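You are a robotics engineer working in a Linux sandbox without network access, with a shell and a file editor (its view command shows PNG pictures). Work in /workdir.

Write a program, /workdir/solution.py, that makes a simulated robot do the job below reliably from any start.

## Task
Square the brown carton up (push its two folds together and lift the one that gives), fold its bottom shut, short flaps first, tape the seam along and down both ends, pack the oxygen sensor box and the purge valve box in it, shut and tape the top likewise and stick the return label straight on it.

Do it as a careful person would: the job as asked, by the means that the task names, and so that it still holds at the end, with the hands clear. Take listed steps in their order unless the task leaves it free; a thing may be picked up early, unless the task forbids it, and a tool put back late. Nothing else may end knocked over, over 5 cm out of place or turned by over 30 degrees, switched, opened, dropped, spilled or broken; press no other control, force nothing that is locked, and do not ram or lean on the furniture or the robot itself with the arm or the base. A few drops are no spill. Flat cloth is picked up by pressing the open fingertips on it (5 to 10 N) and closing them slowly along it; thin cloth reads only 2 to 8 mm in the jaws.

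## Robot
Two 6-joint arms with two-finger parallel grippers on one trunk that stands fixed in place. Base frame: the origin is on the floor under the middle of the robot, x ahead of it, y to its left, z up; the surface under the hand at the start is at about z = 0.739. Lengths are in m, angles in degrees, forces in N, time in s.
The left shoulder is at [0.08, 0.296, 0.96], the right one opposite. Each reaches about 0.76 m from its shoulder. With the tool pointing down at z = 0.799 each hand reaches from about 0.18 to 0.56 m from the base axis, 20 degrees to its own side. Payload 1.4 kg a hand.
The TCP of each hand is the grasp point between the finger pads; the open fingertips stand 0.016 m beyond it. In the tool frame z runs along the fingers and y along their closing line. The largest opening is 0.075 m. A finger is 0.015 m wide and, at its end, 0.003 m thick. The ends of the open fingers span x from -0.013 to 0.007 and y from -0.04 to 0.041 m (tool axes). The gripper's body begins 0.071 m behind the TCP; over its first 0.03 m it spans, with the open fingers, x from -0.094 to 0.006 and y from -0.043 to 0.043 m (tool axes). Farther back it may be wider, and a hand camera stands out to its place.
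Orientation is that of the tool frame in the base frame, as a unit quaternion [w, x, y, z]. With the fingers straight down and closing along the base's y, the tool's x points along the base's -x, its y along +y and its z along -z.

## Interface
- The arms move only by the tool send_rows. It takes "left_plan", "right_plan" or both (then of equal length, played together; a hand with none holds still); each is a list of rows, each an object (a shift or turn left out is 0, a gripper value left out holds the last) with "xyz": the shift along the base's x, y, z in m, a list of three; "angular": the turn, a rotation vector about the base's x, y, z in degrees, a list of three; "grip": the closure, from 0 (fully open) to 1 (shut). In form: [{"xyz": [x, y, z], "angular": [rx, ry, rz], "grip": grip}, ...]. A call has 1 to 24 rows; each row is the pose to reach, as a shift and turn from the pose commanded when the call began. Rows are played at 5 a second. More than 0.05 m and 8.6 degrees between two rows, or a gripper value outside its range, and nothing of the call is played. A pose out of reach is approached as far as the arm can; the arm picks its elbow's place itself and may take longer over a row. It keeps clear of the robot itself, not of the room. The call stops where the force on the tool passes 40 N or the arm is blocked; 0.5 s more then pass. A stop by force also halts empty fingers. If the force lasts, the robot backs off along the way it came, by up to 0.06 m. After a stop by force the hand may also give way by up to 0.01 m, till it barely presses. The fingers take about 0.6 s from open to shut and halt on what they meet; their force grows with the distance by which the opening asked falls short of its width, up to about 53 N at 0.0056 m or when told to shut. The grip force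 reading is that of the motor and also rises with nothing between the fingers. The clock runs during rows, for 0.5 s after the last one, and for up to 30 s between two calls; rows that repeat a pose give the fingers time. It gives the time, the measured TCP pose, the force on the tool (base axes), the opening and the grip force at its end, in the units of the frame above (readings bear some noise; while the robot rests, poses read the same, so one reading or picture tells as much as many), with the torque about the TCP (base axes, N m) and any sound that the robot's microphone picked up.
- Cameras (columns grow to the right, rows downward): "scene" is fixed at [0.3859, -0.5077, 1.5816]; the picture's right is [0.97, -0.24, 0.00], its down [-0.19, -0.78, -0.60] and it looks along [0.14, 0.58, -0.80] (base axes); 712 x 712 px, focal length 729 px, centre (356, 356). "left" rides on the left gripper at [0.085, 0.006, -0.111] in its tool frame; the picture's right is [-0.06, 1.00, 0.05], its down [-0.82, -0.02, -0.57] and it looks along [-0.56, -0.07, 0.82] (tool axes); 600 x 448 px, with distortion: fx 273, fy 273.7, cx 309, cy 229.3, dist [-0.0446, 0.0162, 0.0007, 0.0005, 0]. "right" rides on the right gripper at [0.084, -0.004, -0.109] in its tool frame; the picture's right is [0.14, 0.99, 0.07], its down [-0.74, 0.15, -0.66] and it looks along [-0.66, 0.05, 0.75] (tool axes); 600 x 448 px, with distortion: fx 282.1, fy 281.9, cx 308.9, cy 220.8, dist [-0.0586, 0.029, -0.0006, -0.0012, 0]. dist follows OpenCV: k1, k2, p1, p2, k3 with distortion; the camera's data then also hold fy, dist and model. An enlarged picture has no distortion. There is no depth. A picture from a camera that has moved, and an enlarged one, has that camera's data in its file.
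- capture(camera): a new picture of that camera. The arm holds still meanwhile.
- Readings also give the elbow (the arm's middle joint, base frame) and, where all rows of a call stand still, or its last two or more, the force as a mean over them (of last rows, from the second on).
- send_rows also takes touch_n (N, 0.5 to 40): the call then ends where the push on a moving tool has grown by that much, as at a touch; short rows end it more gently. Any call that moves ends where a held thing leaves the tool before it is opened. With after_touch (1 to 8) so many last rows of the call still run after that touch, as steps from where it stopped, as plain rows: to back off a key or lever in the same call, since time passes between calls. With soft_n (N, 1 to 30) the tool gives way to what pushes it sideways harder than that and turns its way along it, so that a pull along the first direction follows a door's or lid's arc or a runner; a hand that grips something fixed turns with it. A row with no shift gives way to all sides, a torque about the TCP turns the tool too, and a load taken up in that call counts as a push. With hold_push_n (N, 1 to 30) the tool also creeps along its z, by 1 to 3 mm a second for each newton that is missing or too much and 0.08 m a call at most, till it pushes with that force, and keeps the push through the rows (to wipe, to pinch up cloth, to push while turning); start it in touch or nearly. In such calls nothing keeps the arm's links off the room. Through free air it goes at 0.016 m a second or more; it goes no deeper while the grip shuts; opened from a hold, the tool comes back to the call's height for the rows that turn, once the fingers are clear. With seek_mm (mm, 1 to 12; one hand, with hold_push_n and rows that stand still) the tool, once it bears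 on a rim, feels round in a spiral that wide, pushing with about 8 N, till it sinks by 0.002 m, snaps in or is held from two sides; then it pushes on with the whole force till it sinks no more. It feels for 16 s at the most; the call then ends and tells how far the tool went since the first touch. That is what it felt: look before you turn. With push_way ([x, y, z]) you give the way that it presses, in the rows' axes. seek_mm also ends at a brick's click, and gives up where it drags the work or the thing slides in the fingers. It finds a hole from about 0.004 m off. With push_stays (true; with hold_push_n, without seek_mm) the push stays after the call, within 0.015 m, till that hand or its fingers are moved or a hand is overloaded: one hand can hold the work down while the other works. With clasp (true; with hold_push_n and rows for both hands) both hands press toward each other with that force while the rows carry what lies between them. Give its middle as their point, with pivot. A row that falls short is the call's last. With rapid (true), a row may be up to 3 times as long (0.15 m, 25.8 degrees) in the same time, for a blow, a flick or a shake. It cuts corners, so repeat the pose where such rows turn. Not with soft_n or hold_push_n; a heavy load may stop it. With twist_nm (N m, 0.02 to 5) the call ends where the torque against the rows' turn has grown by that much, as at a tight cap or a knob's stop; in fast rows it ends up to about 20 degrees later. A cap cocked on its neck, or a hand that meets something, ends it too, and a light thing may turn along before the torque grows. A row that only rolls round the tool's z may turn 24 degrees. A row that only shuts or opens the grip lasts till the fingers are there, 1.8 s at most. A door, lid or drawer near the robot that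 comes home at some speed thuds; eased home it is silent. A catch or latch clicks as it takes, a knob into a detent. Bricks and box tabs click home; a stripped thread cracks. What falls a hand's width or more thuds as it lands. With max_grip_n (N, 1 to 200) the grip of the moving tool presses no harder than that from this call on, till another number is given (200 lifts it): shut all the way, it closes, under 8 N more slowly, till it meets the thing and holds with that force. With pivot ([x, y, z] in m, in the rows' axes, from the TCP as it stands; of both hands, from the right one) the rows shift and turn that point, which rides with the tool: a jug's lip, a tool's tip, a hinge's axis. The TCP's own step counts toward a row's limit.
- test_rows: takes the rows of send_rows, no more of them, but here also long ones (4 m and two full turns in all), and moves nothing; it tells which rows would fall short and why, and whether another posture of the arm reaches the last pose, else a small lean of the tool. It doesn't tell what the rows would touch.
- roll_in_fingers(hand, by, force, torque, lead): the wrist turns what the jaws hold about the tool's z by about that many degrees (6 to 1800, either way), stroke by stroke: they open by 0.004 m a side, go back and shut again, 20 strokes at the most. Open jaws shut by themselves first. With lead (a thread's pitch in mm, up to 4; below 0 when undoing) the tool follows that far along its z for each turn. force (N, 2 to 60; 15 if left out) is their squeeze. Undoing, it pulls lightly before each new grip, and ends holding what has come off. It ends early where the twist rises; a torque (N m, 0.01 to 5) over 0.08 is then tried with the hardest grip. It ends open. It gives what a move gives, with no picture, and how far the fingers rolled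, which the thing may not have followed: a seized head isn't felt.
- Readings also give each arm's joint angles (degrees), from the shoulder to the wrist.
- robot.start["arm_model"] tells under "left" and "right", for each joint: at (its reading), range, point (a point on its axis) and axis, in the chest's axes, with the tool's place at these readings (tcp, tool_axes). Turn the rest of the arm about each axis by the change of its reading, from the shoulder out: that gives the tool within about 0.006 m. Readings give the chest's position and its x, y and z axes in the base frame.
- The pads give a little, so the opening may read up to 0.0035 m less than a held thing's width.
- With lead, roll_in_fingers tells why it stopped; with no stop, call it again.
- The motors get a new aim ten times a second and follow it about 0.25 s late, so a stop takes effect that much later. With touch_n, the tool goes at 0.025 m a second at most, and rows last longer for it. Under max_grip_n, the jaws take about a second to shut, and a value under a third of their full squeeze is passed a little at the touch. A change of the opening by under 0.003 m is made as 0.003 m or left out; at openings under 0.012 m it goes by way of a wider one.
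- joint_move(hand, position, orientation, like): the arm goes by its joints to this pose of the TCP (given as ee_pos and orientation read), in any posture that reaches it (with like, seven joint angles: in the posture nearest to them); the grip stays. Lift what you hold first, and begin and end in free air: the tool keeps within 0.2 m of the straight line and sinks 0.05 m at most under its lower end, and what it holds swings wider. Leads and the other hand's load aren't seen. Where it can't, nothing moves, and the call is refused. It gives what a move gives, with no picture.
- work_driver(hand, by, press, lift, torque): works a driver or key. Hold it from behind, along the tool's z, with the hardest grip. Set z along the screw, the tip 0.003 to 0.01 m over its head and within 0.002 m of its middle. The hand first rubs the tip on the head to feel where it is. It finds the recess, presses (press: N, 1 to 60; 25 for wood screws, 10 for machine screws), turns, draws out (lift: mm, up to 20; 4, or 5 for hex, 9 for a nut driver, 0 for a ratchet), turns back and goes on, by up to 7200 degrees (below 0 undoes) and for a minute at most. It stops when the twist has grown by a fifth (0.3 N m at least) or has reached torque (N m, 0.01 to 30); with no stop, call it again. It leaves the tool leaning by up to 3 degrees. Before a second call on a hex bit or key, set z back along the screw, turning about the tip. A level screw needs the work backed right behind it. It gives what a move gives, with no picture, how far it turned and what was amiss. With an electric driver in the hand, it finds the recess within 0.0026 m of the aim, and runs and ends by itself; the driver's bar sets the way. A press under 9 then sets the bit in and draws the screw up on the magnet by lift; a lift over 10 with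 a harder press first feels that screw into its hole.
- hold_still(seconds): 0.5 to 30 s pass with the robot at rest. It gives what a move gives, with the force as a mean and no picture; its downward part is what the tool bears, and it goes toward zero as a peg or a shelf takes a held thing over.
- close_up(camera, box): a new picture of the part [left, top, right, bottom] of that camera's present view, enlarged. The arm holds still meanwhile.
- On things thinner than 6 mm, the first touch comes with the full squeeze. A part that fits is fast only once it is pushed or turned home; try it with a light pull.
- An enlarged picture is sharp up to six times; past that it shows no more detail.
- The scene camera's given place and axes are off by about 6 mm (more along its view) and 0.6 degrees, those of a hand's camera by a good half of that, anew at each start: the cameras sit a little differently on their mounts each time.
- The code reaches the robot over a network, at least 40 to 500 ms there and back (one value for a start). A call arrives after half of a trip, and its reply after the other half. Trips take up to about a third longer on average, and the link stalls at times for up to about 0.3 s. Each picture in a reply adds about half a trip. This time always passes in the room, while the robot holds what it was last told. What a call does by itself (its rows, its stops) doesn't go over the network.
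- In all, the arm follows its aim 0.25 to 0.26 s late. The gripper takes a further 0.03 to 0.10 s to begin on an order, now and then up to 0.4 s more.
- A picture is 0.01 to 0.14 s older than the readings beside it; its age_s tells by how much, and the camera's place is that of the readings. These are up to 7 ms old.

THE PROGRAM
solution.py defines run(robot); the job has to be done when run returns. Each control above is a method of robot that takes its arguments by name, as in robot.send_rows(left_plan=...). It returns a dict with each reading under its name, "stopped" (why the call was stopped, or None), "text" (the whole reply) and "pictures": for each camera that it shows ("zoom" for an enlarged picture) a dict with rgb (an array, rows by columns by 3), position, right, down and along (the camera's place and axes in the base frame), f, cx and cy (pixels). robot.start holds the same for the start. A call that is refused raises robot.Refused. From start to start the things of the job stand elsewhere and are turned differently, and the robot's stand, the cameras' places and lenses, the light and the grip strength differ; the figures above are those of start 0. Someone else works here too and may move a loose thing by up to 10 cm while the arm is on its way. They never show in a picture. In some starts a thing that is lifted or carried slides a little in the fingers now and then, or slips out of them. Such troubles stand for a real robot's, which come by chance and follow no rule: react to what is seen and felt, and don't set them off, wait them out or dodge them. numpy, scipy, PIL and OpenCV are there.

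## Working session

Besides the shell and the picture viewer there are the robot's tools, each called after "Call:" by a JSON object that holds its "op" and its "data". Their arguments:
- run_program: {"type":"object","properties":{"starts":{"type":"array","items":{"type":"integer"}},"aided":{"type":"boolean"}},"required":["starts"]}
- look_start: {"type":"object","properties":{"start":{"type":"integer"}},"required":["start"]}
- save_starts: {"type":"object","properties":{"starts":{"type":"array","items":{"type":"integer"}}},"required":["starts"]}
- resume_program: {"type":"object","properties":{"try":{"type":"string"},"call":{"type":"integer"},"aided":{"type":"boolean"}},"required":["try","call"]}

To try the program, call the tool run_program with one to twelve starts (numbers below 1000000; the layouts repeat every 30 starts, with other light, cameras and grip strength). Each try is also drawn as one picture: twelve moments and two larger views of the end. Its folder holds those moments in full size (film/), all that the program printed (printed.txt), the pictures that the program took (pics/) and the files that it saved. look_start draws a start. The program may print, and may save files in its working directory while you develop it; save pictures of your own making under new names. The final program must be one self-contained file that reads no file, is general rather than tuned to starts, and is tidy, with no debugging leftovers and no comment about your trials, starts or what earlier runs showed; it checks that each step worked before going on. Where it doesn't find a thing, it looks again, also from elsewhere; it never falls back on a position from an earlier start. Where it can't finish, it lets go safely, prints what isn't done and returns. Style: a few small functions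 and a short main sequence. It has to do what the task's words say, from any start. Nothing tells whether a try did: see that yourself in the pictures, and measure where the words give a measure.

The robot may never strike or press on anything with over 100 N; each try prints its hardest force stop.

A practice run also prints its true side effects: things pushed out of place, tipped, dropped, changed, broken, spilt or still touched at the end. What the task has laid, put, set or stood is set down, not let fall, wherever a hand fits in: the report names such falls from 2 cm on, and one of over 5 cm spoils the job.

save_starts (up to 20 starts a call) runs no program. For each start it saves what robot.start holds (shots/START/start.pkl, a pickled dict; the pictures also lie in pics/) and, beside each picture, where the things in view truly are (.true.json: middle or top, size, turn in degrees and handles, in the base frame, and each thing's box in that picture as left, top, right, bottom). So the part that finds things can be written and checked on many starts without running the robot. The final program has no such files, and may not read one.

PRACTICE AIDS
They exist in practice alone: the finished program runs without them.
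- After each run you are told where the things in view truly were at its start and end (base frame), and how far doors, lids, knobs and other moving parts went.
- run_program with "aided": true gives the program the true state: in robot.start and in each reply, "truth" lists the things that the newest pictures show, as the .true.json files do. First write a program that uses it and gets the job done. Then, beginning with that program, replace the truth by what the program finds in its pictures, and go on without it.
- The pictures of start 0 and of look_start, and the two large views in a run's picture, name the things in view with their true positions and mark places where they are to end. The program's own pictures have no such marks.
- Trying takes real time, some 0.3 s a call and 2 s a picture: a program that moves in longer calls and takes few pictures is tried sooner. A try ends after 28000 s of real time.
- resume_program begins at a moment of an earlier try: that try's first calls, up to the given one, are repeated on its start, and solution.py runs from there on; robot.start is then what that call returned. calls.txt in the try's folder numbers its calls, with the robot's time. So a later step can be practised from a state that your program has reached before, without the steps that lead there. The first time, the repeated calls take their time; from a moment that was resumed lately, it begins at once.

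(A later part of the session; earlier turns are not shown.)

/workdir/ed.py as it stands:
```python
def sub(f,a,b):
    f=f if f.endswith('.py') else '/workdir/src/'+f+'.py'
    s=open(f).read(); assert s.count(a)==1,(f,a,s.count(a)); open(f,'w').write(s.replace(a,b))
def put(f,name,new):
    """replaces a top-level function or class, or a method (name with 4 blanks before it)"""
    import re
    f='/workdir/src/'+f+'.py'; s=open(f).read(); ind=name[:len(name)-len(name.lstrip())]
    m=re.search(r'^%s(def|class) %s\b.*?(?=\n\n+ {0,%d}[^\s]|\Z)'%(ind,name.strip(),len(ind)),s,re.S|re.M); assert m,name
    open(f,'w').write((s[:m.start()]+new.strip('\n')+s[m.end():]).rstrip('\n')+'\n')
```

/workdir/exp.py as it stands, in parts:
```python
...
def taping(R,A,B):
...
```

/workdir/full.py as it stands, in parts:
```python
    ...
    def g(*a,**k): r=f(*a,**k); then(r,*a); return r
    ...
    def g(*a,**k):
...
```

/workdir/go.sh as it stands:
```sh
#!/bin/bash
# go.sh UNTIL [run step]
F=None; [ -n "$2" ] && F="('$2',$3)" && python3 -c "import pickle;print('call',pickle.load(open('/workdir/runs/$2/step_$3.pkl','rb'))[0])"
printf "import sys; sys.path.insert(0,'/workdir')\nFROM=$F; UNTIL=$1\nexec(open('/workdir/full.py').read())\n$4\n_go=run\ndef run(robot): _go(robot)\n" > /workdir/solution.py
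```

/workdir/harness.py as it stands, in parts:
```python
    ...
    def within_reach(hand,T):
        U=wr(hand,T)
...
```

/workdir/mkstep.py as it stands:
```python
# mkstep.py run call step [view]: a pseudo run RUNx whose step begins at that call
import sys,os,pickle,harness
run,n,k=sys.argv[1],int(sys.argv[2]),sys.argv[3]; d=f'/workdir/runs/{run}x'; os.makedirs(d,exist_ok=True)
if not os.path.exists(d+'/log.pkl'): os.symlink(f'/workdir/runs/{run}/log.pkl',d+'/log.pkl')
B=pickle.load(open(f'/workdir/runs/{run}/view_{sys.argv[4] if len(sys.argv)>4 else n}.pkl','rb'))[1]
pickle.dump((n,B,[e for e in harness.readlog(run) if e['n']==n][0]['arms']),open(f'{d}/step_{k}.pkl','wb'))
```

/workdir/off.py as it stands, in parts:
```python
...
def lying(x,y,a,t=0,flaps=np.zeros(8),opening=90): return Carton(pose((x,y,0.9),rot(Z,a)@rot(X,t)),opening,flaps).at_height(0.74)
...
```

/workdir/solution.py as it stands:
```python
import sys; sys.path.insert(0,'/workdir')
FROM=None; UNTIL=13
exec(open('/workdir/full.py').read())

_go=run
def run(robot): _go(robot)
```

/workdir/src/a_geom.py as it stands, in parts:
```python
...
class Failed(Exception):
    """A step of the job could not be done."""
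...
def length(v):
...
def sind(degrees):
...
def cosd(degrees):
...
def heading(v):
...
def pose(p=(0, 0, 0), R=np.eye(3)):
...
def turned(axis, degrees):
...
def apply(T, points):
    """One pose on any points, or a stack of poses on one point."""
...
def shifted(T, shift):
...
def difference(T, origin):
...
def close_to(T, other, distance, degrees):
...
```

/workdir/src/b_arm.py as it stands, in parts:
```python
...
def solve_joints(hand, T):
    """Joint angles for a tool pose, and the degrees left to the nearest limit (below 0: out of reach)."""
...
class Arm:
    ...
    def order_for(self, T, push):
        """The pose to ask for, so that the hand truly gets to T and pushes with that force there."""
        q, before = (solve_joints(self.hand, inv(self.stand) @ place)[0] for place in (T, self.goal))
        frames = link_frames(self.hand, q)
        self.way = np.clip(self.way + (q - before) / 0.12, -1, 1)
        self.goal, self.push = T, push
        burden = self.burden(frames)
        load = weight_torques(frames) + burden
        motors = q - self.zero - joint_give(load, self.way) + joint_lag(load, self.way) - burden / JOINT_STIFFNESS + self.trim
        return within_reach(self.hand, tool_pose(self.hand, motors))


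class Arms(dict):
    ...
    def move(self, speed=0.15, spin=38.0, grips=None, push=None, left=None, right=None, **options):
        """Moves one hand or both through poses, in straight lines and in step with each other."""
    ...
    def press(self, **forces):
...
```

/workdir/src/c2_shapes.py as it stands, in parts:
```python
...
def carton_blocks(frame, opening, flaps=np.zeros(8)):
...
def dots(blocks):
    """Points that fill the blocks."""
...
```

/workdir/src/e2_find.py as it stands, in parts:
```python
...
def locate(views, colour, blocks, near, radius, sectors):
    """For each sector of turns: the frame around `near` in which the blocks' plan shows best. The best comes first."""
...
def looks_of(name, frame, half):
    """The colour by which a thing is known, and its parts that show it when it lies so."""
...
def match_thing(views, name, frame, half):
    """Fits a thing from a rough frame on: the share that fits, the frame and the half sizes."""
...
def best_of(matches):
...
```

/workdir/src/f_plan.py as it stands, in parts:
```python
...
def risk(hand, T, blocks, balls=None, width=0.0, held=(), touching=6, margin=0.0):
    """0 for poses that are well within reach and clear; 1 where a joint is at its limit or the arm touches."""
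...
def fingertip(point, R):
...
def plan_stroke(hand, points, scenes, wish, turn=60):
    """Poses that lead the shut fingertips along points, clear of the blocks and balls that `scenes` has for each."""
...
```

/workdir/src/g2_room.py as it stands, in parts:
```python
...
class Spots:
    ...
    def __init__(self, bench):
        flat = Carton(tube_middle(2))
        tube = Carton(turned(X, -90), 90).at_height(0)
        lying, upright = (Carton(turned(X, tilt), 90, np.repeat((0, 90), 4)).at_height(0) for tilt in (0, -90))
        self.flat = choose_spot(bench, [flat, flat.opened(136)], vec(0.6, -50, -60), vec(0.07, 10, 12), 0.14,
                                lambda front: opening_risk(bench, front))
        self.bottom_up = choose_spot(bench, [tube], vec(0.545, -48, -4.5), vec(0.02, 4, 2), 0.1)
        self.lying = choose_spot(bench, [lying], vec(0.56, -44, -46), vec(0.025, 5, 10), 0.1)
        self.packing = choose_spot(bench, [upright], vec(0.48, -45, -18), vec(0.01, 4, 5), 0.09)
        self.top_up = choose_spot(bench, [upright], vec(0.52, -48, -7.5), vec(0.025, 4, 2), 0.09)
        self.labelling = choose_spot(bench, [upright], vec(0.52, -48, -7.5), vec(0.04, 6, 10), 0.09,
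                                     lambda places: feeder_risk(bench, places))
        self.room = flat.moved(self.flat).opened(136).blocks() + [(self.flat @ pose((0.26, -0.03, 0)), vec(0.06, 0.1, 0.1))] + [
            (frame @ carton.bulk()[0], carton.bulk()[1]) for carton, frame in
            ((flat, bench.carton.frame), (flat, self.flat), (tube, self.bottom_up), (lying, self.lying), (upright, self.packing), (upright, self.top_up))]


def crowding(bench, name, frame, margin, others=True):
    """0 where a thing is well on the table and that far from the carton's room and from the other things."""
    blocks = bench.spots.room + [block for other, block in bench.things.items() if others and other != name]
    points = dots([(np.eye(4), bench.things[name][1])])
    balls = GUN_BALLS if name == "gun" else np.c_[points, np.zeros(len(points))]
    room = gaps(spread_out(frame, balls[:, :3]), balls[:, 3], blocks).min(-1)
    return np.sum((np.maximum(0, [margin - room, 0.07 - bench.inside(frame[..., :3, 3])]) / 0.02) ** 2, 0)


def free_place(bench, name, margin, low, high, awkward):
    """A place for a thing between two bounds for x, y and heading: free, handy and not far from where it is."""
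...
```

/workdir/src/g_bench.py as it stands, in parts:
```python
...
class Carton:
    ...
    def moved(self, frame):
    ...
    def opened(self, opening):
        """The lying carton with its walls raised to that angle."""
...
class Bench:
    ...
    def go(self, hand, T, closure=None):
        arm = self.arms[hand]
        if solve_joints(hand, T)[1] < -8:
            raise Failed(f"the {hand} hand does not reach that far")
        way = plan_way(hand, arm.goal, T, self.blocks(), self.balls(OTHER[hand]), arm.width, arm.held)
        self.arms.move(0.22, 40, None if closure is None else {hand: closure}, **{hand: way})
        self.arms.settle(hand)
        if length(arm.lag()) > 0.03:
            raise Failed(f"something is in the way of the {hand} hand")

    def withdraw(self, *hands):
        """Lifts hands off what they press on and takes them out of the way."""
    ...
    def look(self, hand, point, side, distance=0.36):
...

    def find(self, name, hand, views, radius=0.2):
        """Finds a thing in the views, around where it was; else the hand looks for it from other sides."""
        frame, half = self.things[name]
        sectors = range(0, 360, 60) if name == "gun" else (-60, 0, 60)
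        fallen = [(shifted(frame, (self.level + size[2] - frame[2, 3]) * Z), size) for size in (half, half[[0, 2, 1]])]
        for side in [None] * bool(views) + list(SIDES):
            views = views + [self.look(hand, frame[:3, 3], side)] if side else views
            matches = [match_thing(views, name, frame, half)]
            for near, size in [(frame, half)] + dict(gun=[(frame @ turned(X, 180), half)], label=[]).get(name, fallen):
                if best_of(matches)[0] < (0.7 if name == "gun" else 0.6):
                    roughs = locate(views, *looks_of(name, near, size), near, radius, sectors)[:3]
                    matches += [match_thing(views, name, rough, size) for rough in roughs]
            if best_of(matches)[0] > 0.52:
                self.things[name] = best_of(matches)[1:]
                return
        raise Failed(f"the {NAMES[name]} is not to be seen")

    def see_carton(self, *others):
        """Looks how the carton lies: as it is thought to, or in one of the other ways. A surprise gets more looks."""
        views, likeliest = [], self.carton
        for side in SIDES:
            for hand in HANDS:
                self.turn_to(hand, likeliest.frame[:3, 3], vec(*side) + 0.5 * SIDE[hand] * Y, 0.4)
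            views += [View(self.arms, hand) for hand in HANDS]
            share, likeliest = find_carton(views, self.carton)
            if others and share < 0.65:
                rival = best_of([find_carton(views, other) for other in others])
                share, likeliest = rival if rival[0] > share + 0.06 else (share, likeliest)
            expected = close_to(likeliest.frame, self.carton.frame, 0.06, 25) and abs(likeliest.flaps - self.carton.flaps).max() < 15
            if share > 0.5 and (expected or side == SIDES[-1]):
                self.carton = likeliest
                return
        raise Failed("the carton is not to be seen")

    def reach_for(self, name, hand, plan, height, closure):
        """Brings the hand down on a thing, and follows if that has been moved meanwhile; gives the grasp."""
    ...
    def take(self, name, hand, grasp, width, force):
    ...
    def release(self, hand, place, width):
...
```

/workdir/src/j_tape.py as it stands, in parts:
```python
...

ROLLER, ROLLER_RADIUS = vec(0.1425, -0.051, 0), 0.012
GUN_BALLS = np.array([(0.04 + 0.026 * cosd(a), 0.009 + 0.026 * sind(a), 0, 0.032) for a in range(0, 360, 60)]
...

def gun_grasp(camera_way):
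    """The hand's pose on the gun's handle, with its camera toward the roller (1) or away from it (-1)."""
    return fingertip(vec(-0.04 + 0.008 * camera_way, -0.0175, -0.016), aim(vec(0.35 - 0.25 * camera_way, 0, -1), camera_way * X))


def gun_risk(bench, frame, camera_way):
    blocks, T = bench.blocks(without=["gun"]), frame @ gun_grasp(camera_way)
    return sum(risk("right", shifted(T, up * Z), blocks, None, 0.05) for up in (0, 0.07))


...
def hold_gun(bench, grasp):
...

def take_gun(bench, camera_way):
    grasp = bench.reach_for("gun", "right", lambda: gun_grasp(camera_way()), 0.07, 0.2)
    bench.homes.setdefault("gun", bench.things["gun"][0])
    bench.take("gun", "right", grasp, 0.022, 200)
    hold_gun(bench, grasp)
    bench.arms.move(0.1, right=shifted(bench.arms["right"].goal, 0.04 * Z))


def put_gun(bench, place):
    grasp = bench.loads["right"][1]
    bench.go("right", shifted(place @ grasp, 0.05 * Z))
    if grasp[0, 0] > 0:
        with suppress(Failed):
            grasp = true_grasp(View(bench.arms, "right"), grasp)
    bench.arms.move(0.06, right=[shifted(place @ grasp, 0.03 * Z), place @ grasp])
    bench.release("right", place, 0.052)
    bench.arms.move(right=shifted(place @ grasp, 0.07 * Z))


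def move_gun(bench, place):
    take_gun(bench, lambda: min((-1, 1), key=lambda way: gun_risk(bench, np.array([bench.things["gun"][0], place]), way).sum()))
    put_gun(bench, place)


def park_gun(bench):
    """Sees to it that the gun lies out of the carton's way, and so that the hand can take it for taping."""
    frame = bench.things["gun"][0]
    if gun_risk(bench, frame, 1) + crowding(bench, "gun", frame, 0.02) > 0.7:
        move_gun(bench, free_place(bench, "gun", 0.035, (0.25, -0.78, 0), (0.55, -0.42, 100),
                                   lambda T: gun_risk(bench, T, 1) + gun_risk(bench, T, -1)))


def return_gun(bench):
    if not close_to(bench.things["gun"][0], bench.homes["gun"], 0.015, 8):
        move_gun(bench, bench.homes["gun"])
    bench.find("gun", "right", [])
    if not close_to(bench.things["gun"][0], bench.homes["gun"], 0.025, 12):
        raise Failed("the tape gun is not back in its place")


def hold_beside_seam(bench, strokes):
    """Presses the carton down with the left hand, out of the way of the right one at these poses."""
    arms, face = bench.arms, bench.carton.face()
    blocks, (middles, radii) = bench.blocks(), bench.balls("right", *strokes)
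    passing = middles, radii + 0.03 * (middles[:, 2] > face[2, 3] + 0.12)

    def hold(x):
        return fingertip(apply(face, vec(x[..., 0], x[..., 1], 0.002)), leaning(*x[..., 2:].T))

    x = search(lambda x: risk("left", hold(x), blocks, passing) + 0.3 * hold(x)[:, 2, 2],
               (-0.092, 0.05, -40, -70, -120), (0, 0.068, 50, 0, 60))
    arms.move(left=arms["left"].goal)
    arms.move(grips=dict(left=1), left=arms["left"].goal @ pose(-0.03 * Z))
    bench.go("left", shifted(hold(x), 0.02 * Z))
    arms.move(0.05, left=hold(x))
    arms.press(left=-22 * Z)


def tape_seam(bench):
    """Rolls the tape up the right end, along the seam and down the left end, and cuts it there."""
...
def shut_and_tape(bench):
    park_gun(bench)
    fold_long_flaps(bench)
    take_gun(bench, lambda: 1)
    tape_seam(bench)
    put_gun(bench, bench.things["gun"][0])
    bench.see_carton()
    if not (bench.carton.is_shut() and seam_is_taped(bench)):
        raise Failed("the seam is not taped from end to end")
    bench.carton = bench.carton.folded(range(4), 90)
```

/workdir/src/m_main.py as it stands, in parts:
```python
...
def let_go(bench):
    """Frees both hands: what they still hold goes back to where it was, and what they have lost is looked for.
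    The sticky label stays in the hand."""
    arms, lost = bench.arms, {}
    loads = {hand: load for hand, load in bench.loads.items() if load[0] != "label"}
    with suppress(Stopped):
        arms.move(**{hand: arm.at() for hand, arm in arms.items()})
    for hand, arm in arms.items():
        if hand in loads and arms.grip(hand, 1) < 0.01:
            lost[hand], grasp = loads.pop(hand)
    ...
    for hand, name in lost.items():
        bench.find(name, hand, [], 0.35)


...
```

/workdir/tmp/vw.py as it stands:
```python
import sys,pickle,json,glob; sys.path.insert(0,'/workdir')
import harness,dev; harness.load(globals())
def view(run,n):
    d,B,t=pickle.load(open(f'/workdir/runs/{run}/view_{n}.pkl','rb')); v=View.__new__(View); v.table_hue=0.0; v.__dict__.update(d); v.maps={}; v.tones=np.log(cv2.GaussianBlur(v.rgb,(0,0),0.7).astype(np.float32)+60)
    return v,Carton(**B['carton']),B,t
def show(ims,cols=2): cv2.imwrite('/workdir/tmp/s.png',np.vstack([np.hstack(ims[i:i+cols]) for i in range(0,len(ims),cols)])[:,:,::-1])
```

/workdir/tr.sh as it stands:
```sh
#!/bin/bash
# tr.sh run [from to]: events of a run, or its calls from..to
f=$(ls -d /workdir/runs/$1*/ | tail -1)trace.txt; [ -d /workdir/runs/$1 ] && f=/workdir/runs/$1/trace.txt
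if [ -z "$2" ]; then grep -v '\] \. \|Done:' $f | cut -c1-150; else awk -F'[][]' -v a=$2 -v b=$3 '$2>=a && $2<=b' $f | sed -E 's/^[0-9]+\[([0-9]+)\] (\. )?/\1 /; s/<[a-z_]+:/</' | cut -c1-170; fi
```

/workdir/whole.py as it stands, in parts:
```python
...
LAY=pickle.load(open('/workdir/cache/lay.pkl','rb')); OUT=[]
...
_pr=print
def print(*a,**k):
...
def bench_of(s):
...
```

```bash
cd /workdir && export OMP_NUM_THREADS=1 OPENBLAS_NUM_THREADS=1; python3 - <<'E'
from ed import *
put('g_bench','    find','''
    def find(self, name, hand, views, radius=0.2):
        """Finds a thing in the views, around where it was; else the hand looks for it from other sides."""
        frame, half = self.things[name]
        sectors = range(0, 360, 60) if name == "gun" else (-60, 0, 60)
        fallen = [(shifted(frame, (self.level + size[2] - frame[2, 3]) * Z), size) for size in (half, half[[0, 2, 1]])]

        def round_about(near, size):
            roughs = locate(views, *looks_of(name, near, size), near, radius, sectors)[:3]
            return [match_thing(views, name, rough, size) for rough in roughs]

        for side in [None] * bool(views) + list(SIDES):
            views = views + [self.look(hand, frame[:3, 3], side)] if side else views
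            matches = [match_thing(views, name, frame, half)]
            for guess in [(frame, half)] + fallen * (name in BOXES):
                matches += round_about(*guess) if best_of(matches)[0] < 0.6 else []
            if name == "gun" and len(views) > 2:
                matches += round_about(frame @ turned(X, 180), half)
            if best_of(matches)[0] > 0.52:
                self.things[name] = best_of(matches)[1:]
                return
        raise Failed(f"the {NAMES[name]} is not to be seen")
''')
sub('m_main',"""        bench.find(name, hand, [], 0.35)
""","""        bench.find(name, hand, [], 0.4)
        bench.find(name, hand, [bench.look(hand, bench.things[name][0][:3, 3], side) for side in SIDES])
""")
put('j_tape','gun_grasp','''
def gun_grasp(along, lean, camera_way):
    """A pose of the hand on the gun's handle, with its camera toward the roller (1) or away from it (-1)."""
    return fingertip(HANDLE + (along, 0, -0.016), rot(Y, -lean) @ aim(-Z, camera_way * X))


def gun_grasps(frame):
    """Ways to take the gun from the side that is up; the first one is that for taping."""
    side_up = pose(HANDLE, rot(X, 180 * np.any(frame[..., 2, 2] < 0))) @ pose(-HANDLE)
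    return [side_up @ gun_grasp(*way) for way in ((-0.032, 5.7, 1), (-0.048, 31, -1), (-0.055, -20, 1), (-0.068, 6, -1))]
''')
put('j_tape','gun_risk','''
def gun_risks(bench, frame):
    """For each of the grasps: 0 where the hand can take the gun so."""
    blocks = bench.blocks(without=["gun"])
    return np.array([sum(risk("right", shifted(frame @ grasp, up * Z), blocks, None, 0.05) for up in (0, 0.07))
                     for grasp in gun_grasps(frame)])
''')
sub('j_tape',"ROLLER, ROLLER_RADIUS = vec(0.1425, -0.051, 0), 0.012","HANDLE, ROLLER, ROLLER_RADIUS = -0.0175 * Y, vec(0.1425, -0.051, 0), 0.012")
E
cat > tmp/t14.py <<'E'
import sys; sys.argv=['x']; __name__='t'
exec(open('/workdir/whole.py').read())
for s in sorted(LAY):
    B=bench_of(s); f=B.things['gun'][0]; _pr(s,round(heading(f[:3,0])),gun_risks(B,f).round(1),end='|')
B=bench_of(0)
for d in (0.5,0.55,0.6):
  _pr(d,[round(float(gun_risks(B,pose((0.06+d*cosd(-40),-0.3+d*sind(-40),B.level+0.029),rot(Z,h))).min()),1) for h in range(0,360,20)])
E
python3 tmp/t14.py | tr -s ' '
```

```text
0 34 [ 6.1 0. 12.4 0. ]|1 34 [0. 0. 0. 0.]|2 51 [4.5 8. 2.7 3.1]|3 -11 [12.9 0. 21.6 0. ]|4 14 [26.8 0. 35.9 0. ]|5 49 [0. 0. 0. 0.]|6 -41 [94.2 0. 97.3 0. ]|7 -16 [67.4 0. 74.1 5.1]|8 43 [5.3 7.5 5.6 5. ]|9 6 [15.9 0. 30.5 11.3]|10 7 [ 5.2 0. 11.4 0. ]|11 -55 [74.5 0. 80.3 0. ]|12 -37 [83.3 0. 88.3 0. ]|13 23 [ 9.5 0. 18.7 4.9]|14 55 [ 7.3 12.8 1.6 3.3]|15 52 [0.2 0.9 0.1 0.1]|16 54 [0. 0. 0.2 0. ]|18 33 [0.3 0. 4.1 0.2]|0.5 [0.0, 0.0, 0.5, 1.7, 1.8, 1.6, 1.0, 0.5, 0.1, 0.0, 0.0, 0.0, 0.0, 0.0, 0.0, 0.0, 0.0, 0.0]
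0.55 [0.0, 0.4, 17.7, 23.5, 23.8, 22.8, 20.6, 17.5, 13.9, 10.5, 7.9, 5.9, 2.7, 0.0, 0.0, 0.0, 0.0, 0.0]
0.6 [0.5, 16.4, 57.5, 69.0, 69.4, 67.7, 63.9, 58.2, 51.4, 44.5, 38.7, 34.8, 25.9, 2.5, 0.0, 0.0, 0.0, 0.0]
```

```bash
cd /workdir && export OMP_NUM_THREADS=1 OPENBLAS_NUM_THREADS=1; python3 - <<'E'
from ed import *
sub('b_arm',"q, before = (solve_joints(self.hand, inv(self.stand) @ place)[0] for place in (T, self.goal))","q, before = (solve_joints(self.hand, within_reach(self.hand, inv(self.stand) @ place))[0] for place in (T, self.goal))")
sub('g_bench',"if solve_joints(hand, T)[1] < -8:","if not close_to(within_reach(hand, T), T, 0.02, 18):")
put('j_tape','take_gun','''
def take_gun(bench, choose):
    """`choose` tells the number of the grasp for the frame in which the gun lies."""
    def plan():
        frame = bench.things["gun"][0]
        return gun_grasps(frame)[choose(frame)]

    grasp = bench.reach_for("gun", "right", plan, 0.07, 0.2)
    bench.homes.setdefault("gun", bench.things["gun"][0])
    bench.take("gun", "right", grasp, 0.022, 200)
    hold_gun(bench, grasp)
    bench.arms.move(0.1, right=shifted(bench.arms["right"].goal, 0.04 * Z))
''')
sub('j_tape',"    if grasp[0, 0] > 0:\n","    if grasp[0, 0] > 0 > grasp[2, 2]:\n")
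put('j_tape','move_gun','''
def move_gun(bench, place):
    take_gun(bench, lambda frame: np.argmin(gun_risks(bench, frame) + gun_risks(bench, place) + (0, 0, 0.3, 0.3)))
    put_gun(bench, place)


def gun_place(bench, headings, awkward):
    return free_place(bench, "gun", 0.035, (0.25, -0.78, min(headings)), (0.55, -0.42, max(headings)), awkward)


def drag_gun(bench):
    """Draws the gun, with a fingertip on its hub, to where the hand can take it."""
    arms, frame = bench.arms, bench.things["gun"][0]
    shift = gun_place(bench, [heading(frame[:3, 0])], lambda T: gun_risks(bench, T).min(0))[:3, 3] - frame[:3, 3]
    points = [apply(frame, 0.02 * X) + GUN[2] * Z + share * shift for share in (0, 0.5, 1)]
    path = plan_stroke("right", points, [(bench.blocks(without=["gun"]),)] * 3, lambda T, k: 1 + T[:, 2, 2], 25)
    bench.go("right", shifted(path[0], 0.03 * Z), 1)
    arms.move(0.05, right=path[0])
    arms.press(right=-10 * Z)
    arms.move(0.06, 20, push=dict(right=-10 * Z), right=path)
    bench.things["gun"] = shifted(frame, shift), GUN
    bench.withdraw("right")
    bench.find("gun", "right", [], 0.4)


def flip_gun(bench):
    """Lifts the gun loosely by its handle, so that it swings down, and lays it on its other side."""
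    over, blocks = turned(X, 180), bench.blocks(without=["gun"])
    stops = ((-0.1, 0, 0), (-0.05, 0.16, 0), (-0.06, 0.25, 25), (-0.06, 0.25, 55),
             (0, 0.2, 45), (0.06, 0.12, 25), (0.1, 0.04, 0), (0.1, 0, 0))
    grasps = [over @ pose(-2 * HANDLE + height * Z) @ gun_grasp(along, -lean, -1) for along, height, lean in stops]
    move_gun(bench, gun_place(bench, (-180, 180), lambda T: sum(risk("right", T @ over @ grasp, blocks) for grasp in grasps)) @ over)
    bench.take("gun", "right", bench.reach_for("gun", "right", lambda: grasps[0], 0.07, 0.2), 0.022, 12)
    path = [bench.things["gun"][0] @ grasp for grasp in grasps]
    bench.arms.move(0.08, 30, right=path)
    bench.release("right", bench.things["gun"][0] @ turned(Y, 180), 0.052)
    bench.arms.move(right=shifted(path[-1], 0.07 * Z))
    bench.find_lost("gun", "right")


def right_gun(bench):
    """Sees to it that a gun that has fallen lies within reach and on its right side."""
    for _ in range(4):
        frame = bench.things["gun"][0]
        if gun_risks(bench, frame).min() > (4 if bench.homes else 40):
            drag_gun(bench)
        elif frame[2, 2] < 0:
            flip_gun(bench)
        else:
            return
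    raise Failed("the tape gun does not lie so that it can be used")
''')
put('j_tape','park_gun','''
def park_gun(bench):
    """Sees to it that the gun lies out of the carton's way, and so that the hand can take it for taping."""
    right_gun(bench)
    frame = bench.things["gun"][0]
    if gun_risks(bench, frame)[0] + crowding(bench, "gun", frame, 0.02) > 0.7:
        move_gun(bench, gun_place(bench, (0, 100), lambda T: (1, 1, 0.2, 0.2) @ gun_risks(bench, T)))
''')
sub('j_tape',"def return_gun(bench):\n","def return_gun(bench):\n    right_gun(bench)\n")
sub('j_tape',"take_gun(bench, lambda: 1)","take_gun(bench, lambda frame: 0)")
sub('m_main',"""        bench.find(name, hand, [], 0.4)
        bench.find(name, hand, [bench.look(hand, bench.things[name][0][:3, 3], side) for side in SIDES])
""","""        bench.find_lost(name, hand)
""")
sub('g_bench',"""    def see_carton(self""","""    def find_lost(self, name, hand):
        \"\"\"Searches widely for a thing, and then looks from all sides how it lies.\"\"\"
        self.find(name, hand, [], 0.4)
        self.find(name, hand, [self.look(hand, self.things[name][0][:3, 3], side) for side in SIDES])

    def see_carton(self""")
E
cat > tmp/t14.py <<'E'
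import sys; sys.argv=['x']; __name__='t'
exec(open('/workdir/whole.py').read())
def cost_note(what,x,v):
    if what=='free_place' or v>0.9: OUT.append(f'{what[:9]} {x} {v:.2f}')
for s in (0,2,7,11,14):
    B=bench_of(s); OUT.clear(); park_gun(B); B.carton=Carton(B.spots.bottom_up,90); B.things['gun']=pose((0.7,-0.55,B.level+0.029),rot(Z,100)@rot(X,180)),GUN
    right_gun(B); _pr(s,*OUT)
for d in (0.55,0.58,0.6):
    T=pose((0.06+d*cosd(-40),-0.3+d*sind(-40),B.level+0.099),rot(Z,50))@gun_grasp(-0.032,5.7,1); e=difference(within_reach('right',T),T); _pr(d,length(e[:3]),length(e[3:]))
E
python3 tmp/t14.py | tr -s ' '
```

```text
0 free_plac [ 0.38 -0.67 18.8 ] 1.04 free_plac [ 0.51 -0.46 100. ] 6.71 free_plac [ 0.37 -0.67 56.53] 4.71
2 free_plac [ 0.43 -0.63 24.74] 0.37 way<reach right 22/23 spare 0 1.58 free_plac [ 0.5 -0.48 100. ] 6.71 free_plac [ 0.36 -0.64 -160.37] 3.66
7 free_plac [ 0.43 -0.64 22.11] 1.22 free_plac [ 0.5 -0.48 100. ] 6.71 free_plac [ 0.42 -0.48 74.23] 7.23
11 free_plac [ 0.28 -0.73 8.25] 0.29 free_plac [ 0.25 -0.77 100. ] 4.14 free_plac [ 0.27 -0.71 -176.66] 4.83
14 free_plac [ 0.3 -0.72 12.23] 0.25 free_plac [ 0.25 -0.76 100. ] 1.96 free_plac [ 0.26 -0.71 37.94] 1.33
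0.55 0.0007551024682904367 12.895014359981879
0.58 0.0011547712617622518 19.595191824184244
0.6 0.001444040821152667 24.128248315259256
```

```bash
cd /workdir && export OMP_NUM_THREADS=1 OPENBLAS_NUM_THREADS=1; grep -n "crowding\|free_place\|spots.room" src/*.py | cut -c1-140; python3 - <<'E'
from ed import *
sub('g_bench',"T, 0.02, 18)","T, 0.02, 22)")
s=open('src/g2_room.py').read(); a=s.index("        self.room = flat"); b=s.index("\n\n\ndef crowding")
s=s[:a]+'''        self.flat_room = flat.moved(self.flat).opened(136).blocks() + [
            (self.flat @ pose((0.26, -0.03, 0)), vec(0.06, 0.1, 0.1)), flat.bulk(bench.carton.frame), flat.bulk(self.flat)]
        self.room = [tube.bulk(self.bottom_up), lying.bulk(self.lying), upright.bulk(self.packing), upright.bulk(self.top_up)]'''+s[b:]
open('src/g2_room.py','w').write(s)
sub('g2_room',"""    blocks = bench.spots.room + [block for other, block in bench.things.items() if others and other != name]
""","""    blocks = [block for other, block in bench.things.items() if others and other != name]
    blocks += bench.spots.room + (bench.spots.flat_room if bench.carton.opening < 10 else bench.carton.blocks())
""")
put('g_bench','    bulk','''
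    def bulk(self, frame=np.eye(4)):
        """One block around all of it when it has that frame."""
        points = dots(carton_blocks(np.eye(4), self.opening, self.flaps))
        return frame @ pose((points.min(0) + points.max(0)) / 2), np.ptp(points, axis=0) / 2
''')
E
python3 tmp/t14.py | tr -s ' ' | head -5
```

```text
src/g2_room.py:76:def crowding(bench, name, frame, margin, others=True):
src/g2_room.py:78:    blocks = bench.spots.room + [block for other, block in bench.things.items() if others and other != name]
src/g2_room.py:85:def free_place(bench, name, margin, low, high, awkward):
src/g2_room.py:92:    x = search(lambda x: crowding(bench, name, placed(x), margin) + awkward(placed(x)) + length(x[:, :2] - frame[:2, 3]), 
src/j_tape.py:92:    return free_place(bench, "gun", 0.035, (0.25, -0.78, min(headings)), (0.55, -0.42, max(headings)), awkward)
src/j_tape.py:142:    if gun_risks(bench, frame)[0] + crowding(bench, "gun", frame, 0.02) > 0.7:
src/k_pack.py:79:    move_box(bench, name, free_place(bench, name, 0.065, (0.25, 0.05, -90), (0.56, 0.5, 90), awkward), 0.05)
src/k_pack.py:85:        if crowding(bench, name, bench.things[name][0], 0.04, False) > 0.7:
0 free_plac [ 0.38 -0.67 18.8 ] 1.04 free_plac [ 0.5 -0.48 100. ] 0.22 free_plac [ 0.38 -0.48 69.34] 0.37
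2 free_plac [ 0.43 -0.63 24.74] 0.37 way<reach right 22/23 spare 0 1.58 free_plac [ 0.5 -0.48 100. ] 0.22 free_plac [ 0.38 -0.48 67.72] 0.27
7 free_plac [ 0.43 -0.64 22.11] 1.22 free_plac [ 0.5 -0.48 100. ] 0.23 free_plac [ 0.39 -0.48 71.31] 0.61
11 free_plac [ 0.28 -0.73 8.25] 0.29 free_plac [ 0.5 -0.48 100. ] 0.22 free_plac [ 0.39 -0.47 70.87] 0.33
14 free_plac [ 0.3 -0.72 12.23] 0.25 free_plac [ 0.5 -0.48 100. ] 0.22 free_plac [ 0.35 -0.49 65.24] 0.38
```

```bash
cd /workdir && python3 mkstep.py 130_start17 240 5 && ./go.sh 6 130_start17x 5 "def prepare(B):\n    s=B.spots; s.room=s.room[-4:]; B.see_carton(); peek('drag_gun')"
```

```text
call 240
```

Call:
{"op": "resume_program", "data": {"try": "130_start17", "call": 240, "aided": true}}

```text
start 17: the program ran to its end; ended at 787 s after 100 calls; force stops 0; side effects: none; picture: runs/132_start17/film.png
truly, at the start (base frame, m): brown carton middle [0.479, -0.044, 0.752], turned -67.0 degrees; oxygen sensor box middle [0.46, 0.179, 0.767], turned -119.0 degrees; brown carton inside top [0.438, -0.061, 0.838], turned -67.0 degrees; purge valve box middle [0.343, 0.233, 0.77], turned -115.0 degrees; return label middle [0.583, 0.189, 0.825], turned -91.0 degrees; brown carton left bottom flap middle [0.382, -0.046, 0.759], turned to 0.0 degrees (shut 90.0, open 0.0); brown carton front bottom flap middle [0.392, -0.08, 0.752], turned to 0.0 degrees (shut 90.0, open 0.0); brown carton left wall middle [0.465, -0.011, 0.759], turned to 2.0 degrees (shut 90.0, open 0.0); label feeder middle [0.609, 0.189, 0.787], turned -91.0 degrees; brown carton back bottom flap middle [0.458, -0.236, 0.761], turned to 0.0 degrees (shut 90.0, open 0.0); brown carton left top flap middle [0.548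, 0.024, 0.759], turned to 0.0 degrees (shut 90.0, open 0.0); brown carton right bottom flap middle [0.475, -0.267, 0.755], turned to -0.0 degrees (shut 90.0, open 0.0); brown carton front top flap middle [0.565, -0.007, 0.752], turned to 0.0 degrees (shut 90.0, open 0.0); brown carton back wall middle [0.544, -0.2, 0.761], turned to 178.0 degrees (shut 90.0, open 0.0); brown carton right wall middle [0.558, -0.233, 0.755], turned to 2.0 degrees (shut 90.0, open 0.0); brown carton back top flap middle [0.631, -0.164, 0.761], turned to 0.0 degrees (shut 90.0, open 0.0)
truly, at the end (base frame, m): brown carton middle [0.372, -0.16, 0.886], turned -51.0 degrees; brown carton inside top [0.44, -0.106, 0.931], turned -51.0 degrees; purge valve box middle [0.343, 0.233, 0.77], turned -115.0 degrees; brown carton front bottom flap middle [0.406, -0.133, 0.937], turned to 90.3 degrees (shut 90.0, open 0.0); brown carton right bottom flap middle [0.492, -0.169, 0.929], turned to 95.1 degrees (shut 90.0, open 0.0); brown carton right wall middle [0.518, -0.203, 0.886], turned to 88.2 degrees (shut 90.0, open 0.0); brown carton front top flap middle [0.372, -0.16, 0.793], turned to -0.5 degrees (shut 90.0, open 0.0); red tape gun middle [0.527, -0.454, 0.779], turned 55.0 degrees; brown carton back bottom flap middle [0.477, -0.083, 0.937], turned to 90.4 degrees (shut 90.0, open 0.0); brown carton left bottom flap middle [0.391, -0.047, 0.93], turned to 94.3 degrees (shut 90.0, open 0.0); brown carton right top flap middle [0.517, -0.203, 0.796], turned to 0.7 degrees (shut 90.0, open 0.0); brown carton left wall middle [0.366, -0.012, 0.886], turned to 88.2 degrees (shut 90.0, open 0.0); brown carton back wall middle [0.511, -0.056, 0.886], turned to 91.8 degrees (shut 90.0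, open 0.0); label feeder middle [0.609, 0.189, 0.787], turned -91.0 degrees
truly, parts that move: brown carton left bottom flap turns from 90 (shut) to 0 (open) degrees: 0 at the start, -0.3 to 158.1 on the way, 94.3 at the end; brown carton front bottom flap turns from 90 (shut) to 0 (open) degrees: 0 at the start, -2.5 to 90.4 on the way, 90.3 at the end; brown carton left wall turns from 90 (shut) to 0 (open) degrees: 2 at the start, 2 to 135 on the way, 88.2 at the end; brown carton back bottom flap turns from 90 (shut) to 0 (open) degrees: 0 at the start, -4.7 to 90.5 on the way, 90.4 at the end; brown carton left top flap turns from 90 (shut) to 0 (open) degrees: 0 at the start, 0 to 0 on the way, 0 at the end; brown carton right bottom flap turns from 90 (shut) to 0 (open) degrees: -0 at the start, -0.1 to 157.4 on the way, 95.1 at the end; brown carton front top flap turns from 90 (shut) to 0 (open) degrees: 0 at the start, -4.3 to 3.2 on the way, -0.5 at the end; brown carton back wall turns from 90 (shut) to 0 (open) degrees: 178 at the start, 45 to 178 on the way, 91.8 at the end
calls 340 245 s real
```

```bash
cd /workdir && ./tr.sh 132_start17 | cut -c1-130; python3 - <<'E'
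exec(open('/workdir/tmp/vw.py').read())
import re
for l in open('/workdir/runs/132_start17/trace.txt'):
    m=re.match(r'\d+\[(\d+)\] found gun',l)
    if m: v,c,B,t=view('132_start17',m[1]); g=B['things']['gun'][0]; t=t.get('red tape gun',{}); print(m[1],g[:2,3].round(3),heading(g[:3,0]).round(),t.get('centre'),t.get('yaw'))
E
./go.sh 6 132_start17 6 "def prepare(B):\n    B.things['gun']=B.things['gun'][0]@pose(HANDLE,rot(X,180))@pose(-HANDLE),GUN; f=Bench.find; peek('flip_gun')\n    Bench.find=lambda s,n,h,v,*a:f(s,n,h,v,*a) if len(v)!=1 else None\n    flip_gun(B); Bench.find=f; tr(B.things['gun'][0].round(2)); park_gun(B); tr(B.things['gun'][0].round(2))"
```

```text
0[245] seen 0.87 off 1 1 -1, 0 0 0 op 88 fl 90 94 90 94 / 89 fl 92 90 88 90
5[245] STEP shutting and taping the bottom
5[249] peek drag_gun:102<right_gun:130 off 1 1 -1, 0 0 0 op 88 fl 90 94 90 94 -1 -2 1 F -1 2 -2 ; 1 0 3 F -2 0 1 ;
5[251] peek drag_gun:103<right_gun:130 off 1 1 -1, 0 0 0 op 88 fl 90 94 90 94 -1 -2 1 F 0 3 -2 ; 1 -1 3 F -2 1 12 ;
5[253] peek drag_gun:104<right_gun:130 off 1 1 -1, 0 0 0 op 88 fl 90 94 90 94 -1 -2 1 F -1 3 -2 ; 7 0 0 F 4 -1 7 ;
5[258] found gun 0.90 gun off 2 -1 1, -1 tilt 0
5[260] found gun 0.78 gun off 1 -1 0, -0 tilt 0
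5[288] found gun 0.82 gun off 3 1 2, 0 tilt 0
5[302] cost hold_beside_seam [ -0.09   0.07  14.32 -62.85 -47.9 ] 1.90
5[331] seen 0.83 off 1 0 -1, 0 0 0 op 88 fl 90 95 90 94 / 89 fl 90 90 96 90
258 [ 0.507 -0.457] 100.0 [0.527, -0.451, 0.779] 95.0
260 [ 0.518 -0.453] 96.0 [0.527, -0.451, 0.779] 95.0
288 [ 0.513 -0.452] 58.0 [0.525, -0.45, 0.779] 57.0
call 337
```

Call:
{"op": "resume_program", "data": {"try": "132_start17", "call": 340, "aided": true}}

```text
start 17: the program ran to its end; ended at 789 s after 1 calls; force stops 0; side effects: none; picture: runs/133_start17/film.png
truly, at the start (base frame, m): brown carton middle [0.479, -0.044, 0.752], turned -67.0 degrees; oxygen sensor box middle [0.46, 0.179, 0.767], turned -119.0 degrees; brown carton inside top [0.438, -0.061, 0.838], turned -67.0 degrees; purge valve box middle [0.343, 0.233, 0.77], turned -115.0 degrees; return label middle [0.583, 0.189, 0.825], turned -91.0 degrees; brown carton left bottom flap middle [0.382, -0.046, 0.759], turned to 0.0 degrees (shut 90.0, open 0.0); brown carton front bottom flap middle [0.392, -0.08, 0.752], turned to 0.0 degrees (shut 90.0, open 0.0); brown carton left wall middle [0.465, -0.011, 0.759], turned to 2.0 degrees (shut 90.0, open 0.0); label feeder middle [0.609, 0.189, 0.787], turned -91.0 degrees; brown carton back bottom flap middle [0.458, -0.236, 0.761], turned to 0.0 degrees (shut 90.0, open 0.0); brown carton left top flap middle [0.548, 0.024, 0.759], turned to 0.0 degrees (shut 90.0, open 0.0); brown carton right bottom flap middle [0.475, -0.267, 0.755], turned to -0.0 degrees (shut 90.0, open 0.0); brown carton front top flap middle [0.565, -0.007, 0.752], turned to 0.0 degrees (shut 90.0, open 0.0); brown carton back wall middle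 [0.544, -0.2, 0.761], turned to 178.0 degrees (shut 90.0, open 0.0); brown carton right wall middle [0.558, -0.233, 0.755], turned to 2.0 degrees (shut 90.0, open 0.0); brown carton back top flap middle [0.631, -0.164, 0.761], turned to 0.0 degrees (shut 90.0, open 0.0)
truly, at the end (base frame, m): brown carton middle [0.374, -0.16, 0.886], turned -52.0 degrees; oxygen sensor box middle [0.446, 0.319, 0.767], turned 143.0 degrees; brown carton inside top [0.442, -0.106, 0.931], turned -52.0 degrees; purge valve box middle [0.343, 0.233, 0.77], turned -115.0 degrees; return label middle [0.583, 0.189, 0.825], turned -91.0 degrees; brown carton front bottom flap middle [0.408, -0.133, 0.937], turned to 90.3 degrees (shut 90.0, open 0.0); brown carton right wall middle [0.519, -0.204, 0.886], turned to 88.2 degrees (shut 90.0, open 0.0); brown carton right bottom flap middle [0.493, -0.17, 0.93], turned to 94.1 degrees (shut 90.0, open 0.0); brown carton front top flap middle [0.373, -0.16, 0.793], turned to -1.2 degrees (shut 90.0, open 0.0); brown carton right top flap middle [0.518, -0.204, 0.796], turned to 1.4 degrees (shut 90.0, open 0.0); brown carton back bottom flap middle [0.48, -0.083, 0.937], turned to 90.3 degrees (shut 90.0, open 0.0); red tape gun middle [0.698, -0.456, 0.799], turned 129.0 degrees; brown carton left bottom flap middle [0.394, -0.047, 0.93], turned to 94.3 degrees (shut 90.0, open 0.0); label feeder middle [0.609, 0.189, 0.787], turned -91.0 degrees
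truly, parts that move: brown carton left bottom flap turns from 90 (shut) to 0 (open) degrees: 0 at the start, 0 to 94.3 on the way, 94.3 at the end; brown carton front bottom flap turns from 90 (shut) to 0 (open) degrees: 0 at the start, 0 to 90.4 on the way, 90.3 at the end; brown carton left wall turns from 90 (shut) to 0 (open) degrees: 2 at the start, 2 to 88.2 on the way, 88.2 at the end; brown carton back bottom flap turns from 90 (shut) to 0 (open) degrees: 0 at the start, 0 to 90.4 on the way, 90.3 at the end; brown carton left top flap turns from 90 (shut) to 0 (open) degrees: 0 at the start, 0 to 0 on the way, 0 at the end; brown carton right bottom flap turns from 90 (shut) to 0 (open) degrees: -0 at the start, -0 to 94.2 on the way, 94.1 at the end; brown carton front top flap turns from 90 (shut) to 0 (open) degrees: 0 at the start, -4.3 to 0 on the way, -1.2 at the end; brown carton back wall turns from 90 (shut) to 0 (open) degrees: 178 at the start, 91.8 to 178 on the way, 91.8 at the end
options)
    ~~~~~~~~~^^^^^^^^^^^^^^^^^^^^^^^^^^^^^^^^^^^^^^^^^^^^^^^^^^^^^^^^^^^^^^^^^^^^^^^^^^^
  File "<string>", line 37, in g
  File "/workdir/src/b_arm.py", line 201, in play
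    raise (Slipped if "left the tool" in stopped else Stopped)(stopped.split(";")[0])
<run_path>.Stopped: out of reach

calls 338 3 s real
```

```bash
cd /workdir && rm -r runs/130_start17x; ./go.sh 6 130_start18 6 "def prepare(B):\n    B.spots.room=B.spots.room[-4:]; B.things['gun']=B.things['gun'][0]@pose(HANDLE,rot(X,180))@pose(-HANDLE),GUN; f=Bench.find; peek('flip_gun')\n    Bench.find=lambda s,n,h,v,*a:f(s,n,h,v,*a) if len(v)!=1 else None\n    flip_gun(B); Bench.find=f; tr(B.things['gun'][0].round(2).tolist()); park_gun(B); tr(B.things['gun'][0].round(2).tolist())"
```

```text
call 253
```

Call:
{"op": "resume_program", "data": {"try": "130_start18", "call": 253, "aided": true}}

```text
start 18: the program ran to its end; ended at 684 s after 29 calls; force stops 0; side effects: none; picture: runs/134_start18/film.png
truly, at the start (base frame, m): brown carton middle [0.405, -0.146, 0.739], turned -97.0 degrees; oxygen sensor box middle [0.511, 0.16, 0.754], turned -89.0 degrees; brown carton inside top [0.361, -0.141, 0.826], turned -97.0 degrees; purge valve box middle [0.424, 0.205, 0.757], turned -94.0 degrees; return label middle [0.633, 0.066, 0.812], turned -65.0 degrees; brown carton front bottom flap middle [0.312, -0.135, 0.739], turned to 0.0 degrees (shut 90.0, open 0.0); brown carton left bottom flap middle [0.32, -0.1, 0.746], turned to 0.0 degrees (shut 90.0, open 0.0); brown carton back bottom flap middle [0.292, -0.303, 0.749], turned to 0.0 degrees (shut 90.0, open 0.0); brown carton left wall middle [0.409, -0.111, 0.746], turned to 2.0 degrees (shut 90.0, open 0.0); brown carton back wall middle [0.385, -0.315, 0.749], turned to 178.0 degrees (shut 90.0, open 0.0); brown carton right bottom flap middle [0.291, -0.339, 0.742], turned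 to -0.0 degrees (shut 90.0, open 0.0); brown carton right wall middle [0.38, -0.35, 0.742], turned to 2.0 degrees (shut 90.0, open 0.0); brown carton front top flap middle [0.498, -0.157, 0.739], turned to 0.0 degrees (shut 90.0, open 0.0); brown carton left top flap middle [0.499, -0.122, 0.746], turned to 0.0 degrees (shut 90.0, open 0.0); brown carton back top flap middle [0.478, -0.326, 0.749], turned to 0.0 degrees (shut 90.0, open 0.0); brown carton right top flap middle [0.47, -0.36, 0.742], turned to -0.0 degrees (shut 90.0, open 0.0)
truly, at the end (base frame, m): brown carton middle [0.348, -0.17, 0.874], turned -54.0 degrees; oxygen sensor box middle [0.511, 0.16, 0.754], turned -89.0 degrees; brown carton inside top [0.418, -0.119, 0.918], turned -54.0 degrees; purge valve box middle [0.424, 0.205, 0.757], turned -94.0 degrees; return label middle [0.633, 0.066, 0.812], turned -65.0 degrees; brown carton left bottom flap middle [0.372, -0.055, 0.915], turned to 96.4 degrees (shut 90.0, open 0.0); brown carton left wall middle [0.347, -0.02, 0.874], turned to 90.0 degrees (shut 90.0, open 0.0); red tape gun middle [0.282, -0.537, 0.764], turned -129.0 degrees; brown carton front bottom flap middle [0.383, -0.145, 0.924], turned to 90.6 degrees (shut 90.0, open 0.0); brown carton back bottom flap middle [0.453, -0.093, 0.924], turned to 90.6 degrees (shut 90.0, open 0.0); brown carton left top flap middle [0.347, -0.02, 0.784], turned to 0.0 degrees (shut 90.0, open 0.0); brown carton back wall middle [0.488, -0.068, 0.874], turned to 90.0 degrees (shut 90.0, open 0.0); brown carton right bottom flap middle [0.464, -0.183, 0.916], turned to 96.0 degrees (shut 90.0, open 0.0); brown carton front top flap middle [0.348, -0.17, 0.78], turned to 0.2 degrees (shut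 90.0, open 0.0); brown carton back top flap middle [0.487, -0.069, 0.78], turned to 2.0 degrees (shut 90.0, open 0.0); brown carton right wall middle [0.49, -0.218, 0.874], turned to 90.0 degrees (shut 90.0, open 0.0)
truly, parts that move: brown carton front bottom flap turns from 90 (shut) to 0 (open) degrees: 0 at the start, -0.9 to 90.6 on the way, 90.6 at the end; brown carton left bottom flap turns from 90 (shut) to 0 (open) degrees: 0 at the start, 0 to 160.1 on the way, 96.4 at the end; brown carton back bottom flap turns from 90 (shut) to 0 (open) degrees: 0 at the start, -4.9 to 90.7 on the way, 90.6 at the end; brown carton left wall turns from 90 (shut) to 0 (open) degrees: 2 at the start, 2 to 135 on the way, 90 at the end; brown carton back wall turns from 90 (shut) to 0 (open) degrees: 178 at the start, 45 to 178 on the way, 90 at the end; brown carton right bottom flap turns from 90 (shut) to 0 (open) degrees: -0 at the start, -0 to 156.8 on the way, 96 at the end; brown carton right wall turns from 90 (shut) to 0 (open) degrees: 2 at the start, 2 to 135 on the way, 90 at the end; brown carton front top flap turns from 90 (shut) to 0 (open) degrees: 0 at the start, 0 to 3.5 on the way, 0.2 at the end
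.find=lambda s,n,h,v,*a:f(s,n,h,v,*a) if len(v)!=1 else None
                                 ~^^^^^^^^^^^^
  File "<string>", line 37, in g
  File "/workdir/src/g_bench.py", line 192, in find
    raise Failed(f"the {NAMES[name]} is not to be seen")
<run_path>.Failed: the tape gun is not to be seen

calls 282 57 s real
```

```bash
cd /workdir && ./tr.sh 134_start18 | sed -E 's/off [-0-9 ,]*op [0-9]+ fl [0-9]+ [0-9]+ [0-9]+ [0-9]+//' | cut -c1-130
```

```text
0[272] peek flip_gun:119  0 0 -2 F 0 -2 1 ; 4 -3 2 F 1 1 3 ;
0[276] peek flip_gun:121  0 0 -2 F 0 -3 1 ; 2 -1 1 F 2 -1 -1 ;
0[282] ! Traceback (most recent call last):
  File "<string>", line 78, in run
  File "solution.py", line 7, in prepare
    flip_gun(B); Bench.find=f; tr(B.things['gun'][0].round(2).tolist()); park_gun(B); tr(B.things['gun'][0].round(2).tolist())
    ~~~~~~~~^^^
  File "/workdir/src/j_tape.py", line 122, in flip_gun
    bench.find_lost("gun", "right")
    ~~~~~~~~~~~~~~~^^^^^^^^^^^^^^^^
  File "/workdir/src/g_bench.py", line 196, in find_lost
    self.find(name, hand, [], 0.4)
    ~~~~~~~~~^^^^^^^^^^^^^^^^^^^^^
  File "solution.py", line 6, in <lambda>
    Bench.find=lambda s,n,h,v,*a:f(s,n,h,v,*a) if len(v)!=1 else None
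                                 ~^^^^^^^^^^^^
  File "<string>", line 37, in g
  File "/workdir/src/g_bench.py", line 192, in find
    raise Failed(f"the {NAMES[name]} is not to be seen")
<run_path>.Failed: the tape gun is not to be seen
```

```bash
cd /workdir && ./tr.sh 134_start18 268 276 | sed -E 's/off [-0-9 ,]*op [0-9]+ fl [0-9]+ [0-9]+ [0-9]+ [0-9]+//' | cut -c1-130; python3 sheet.py 3 450 $(ls runs/134_start18/pics/*_scene.png | tail -2 | head -1) $(ls runs/134_start18/pics/*_right.png | tail -3 | head -2)
```

```text
268 reach_for:224<117  | 0 0 -2 F -1 -3 2 ; -1 0 0 F 1 0 1 
269 take:230<117  | 0 0 -2 F 0 -4 1 ; -1 0 -1 F -1 1 1 gun off -1 -33 -1, 1 tilt 0 
270 flip_gun:119  | 0 0 -2 F 0 -2 1 ; -84 -114 230 F -4 1 -2 gun off -39 -33 83, 1 tilt 103 
271 flip_gun:119  | 0 0 -2 F 0 -2 1 ; 4 -3 2 F 1 1 3 gun off -191 -36 3, 1 tilt 177 
272 peek flip_gun:119  0 0 -2 F 0 -2 1 ; 4 -3 2 F 1 1 3 ;
273 release:238<120  | 0 0 -2 F 0 -3 2 ; 4 -3 2 F 0 0 2 
274 release:239<120  | 0 0 -2 F 1 -3 0 ; 1 -1 0 F 1 0 1 
275 flip_gun:121  | 0 0 -2 F 0 -3 1 ; 2 -1 1 F 2 -1 -1 
276 peek flip_gun:121  0 0 -2 F 0 -3 1 ; 2 -1 1 F 2 -1 -1 ;
```

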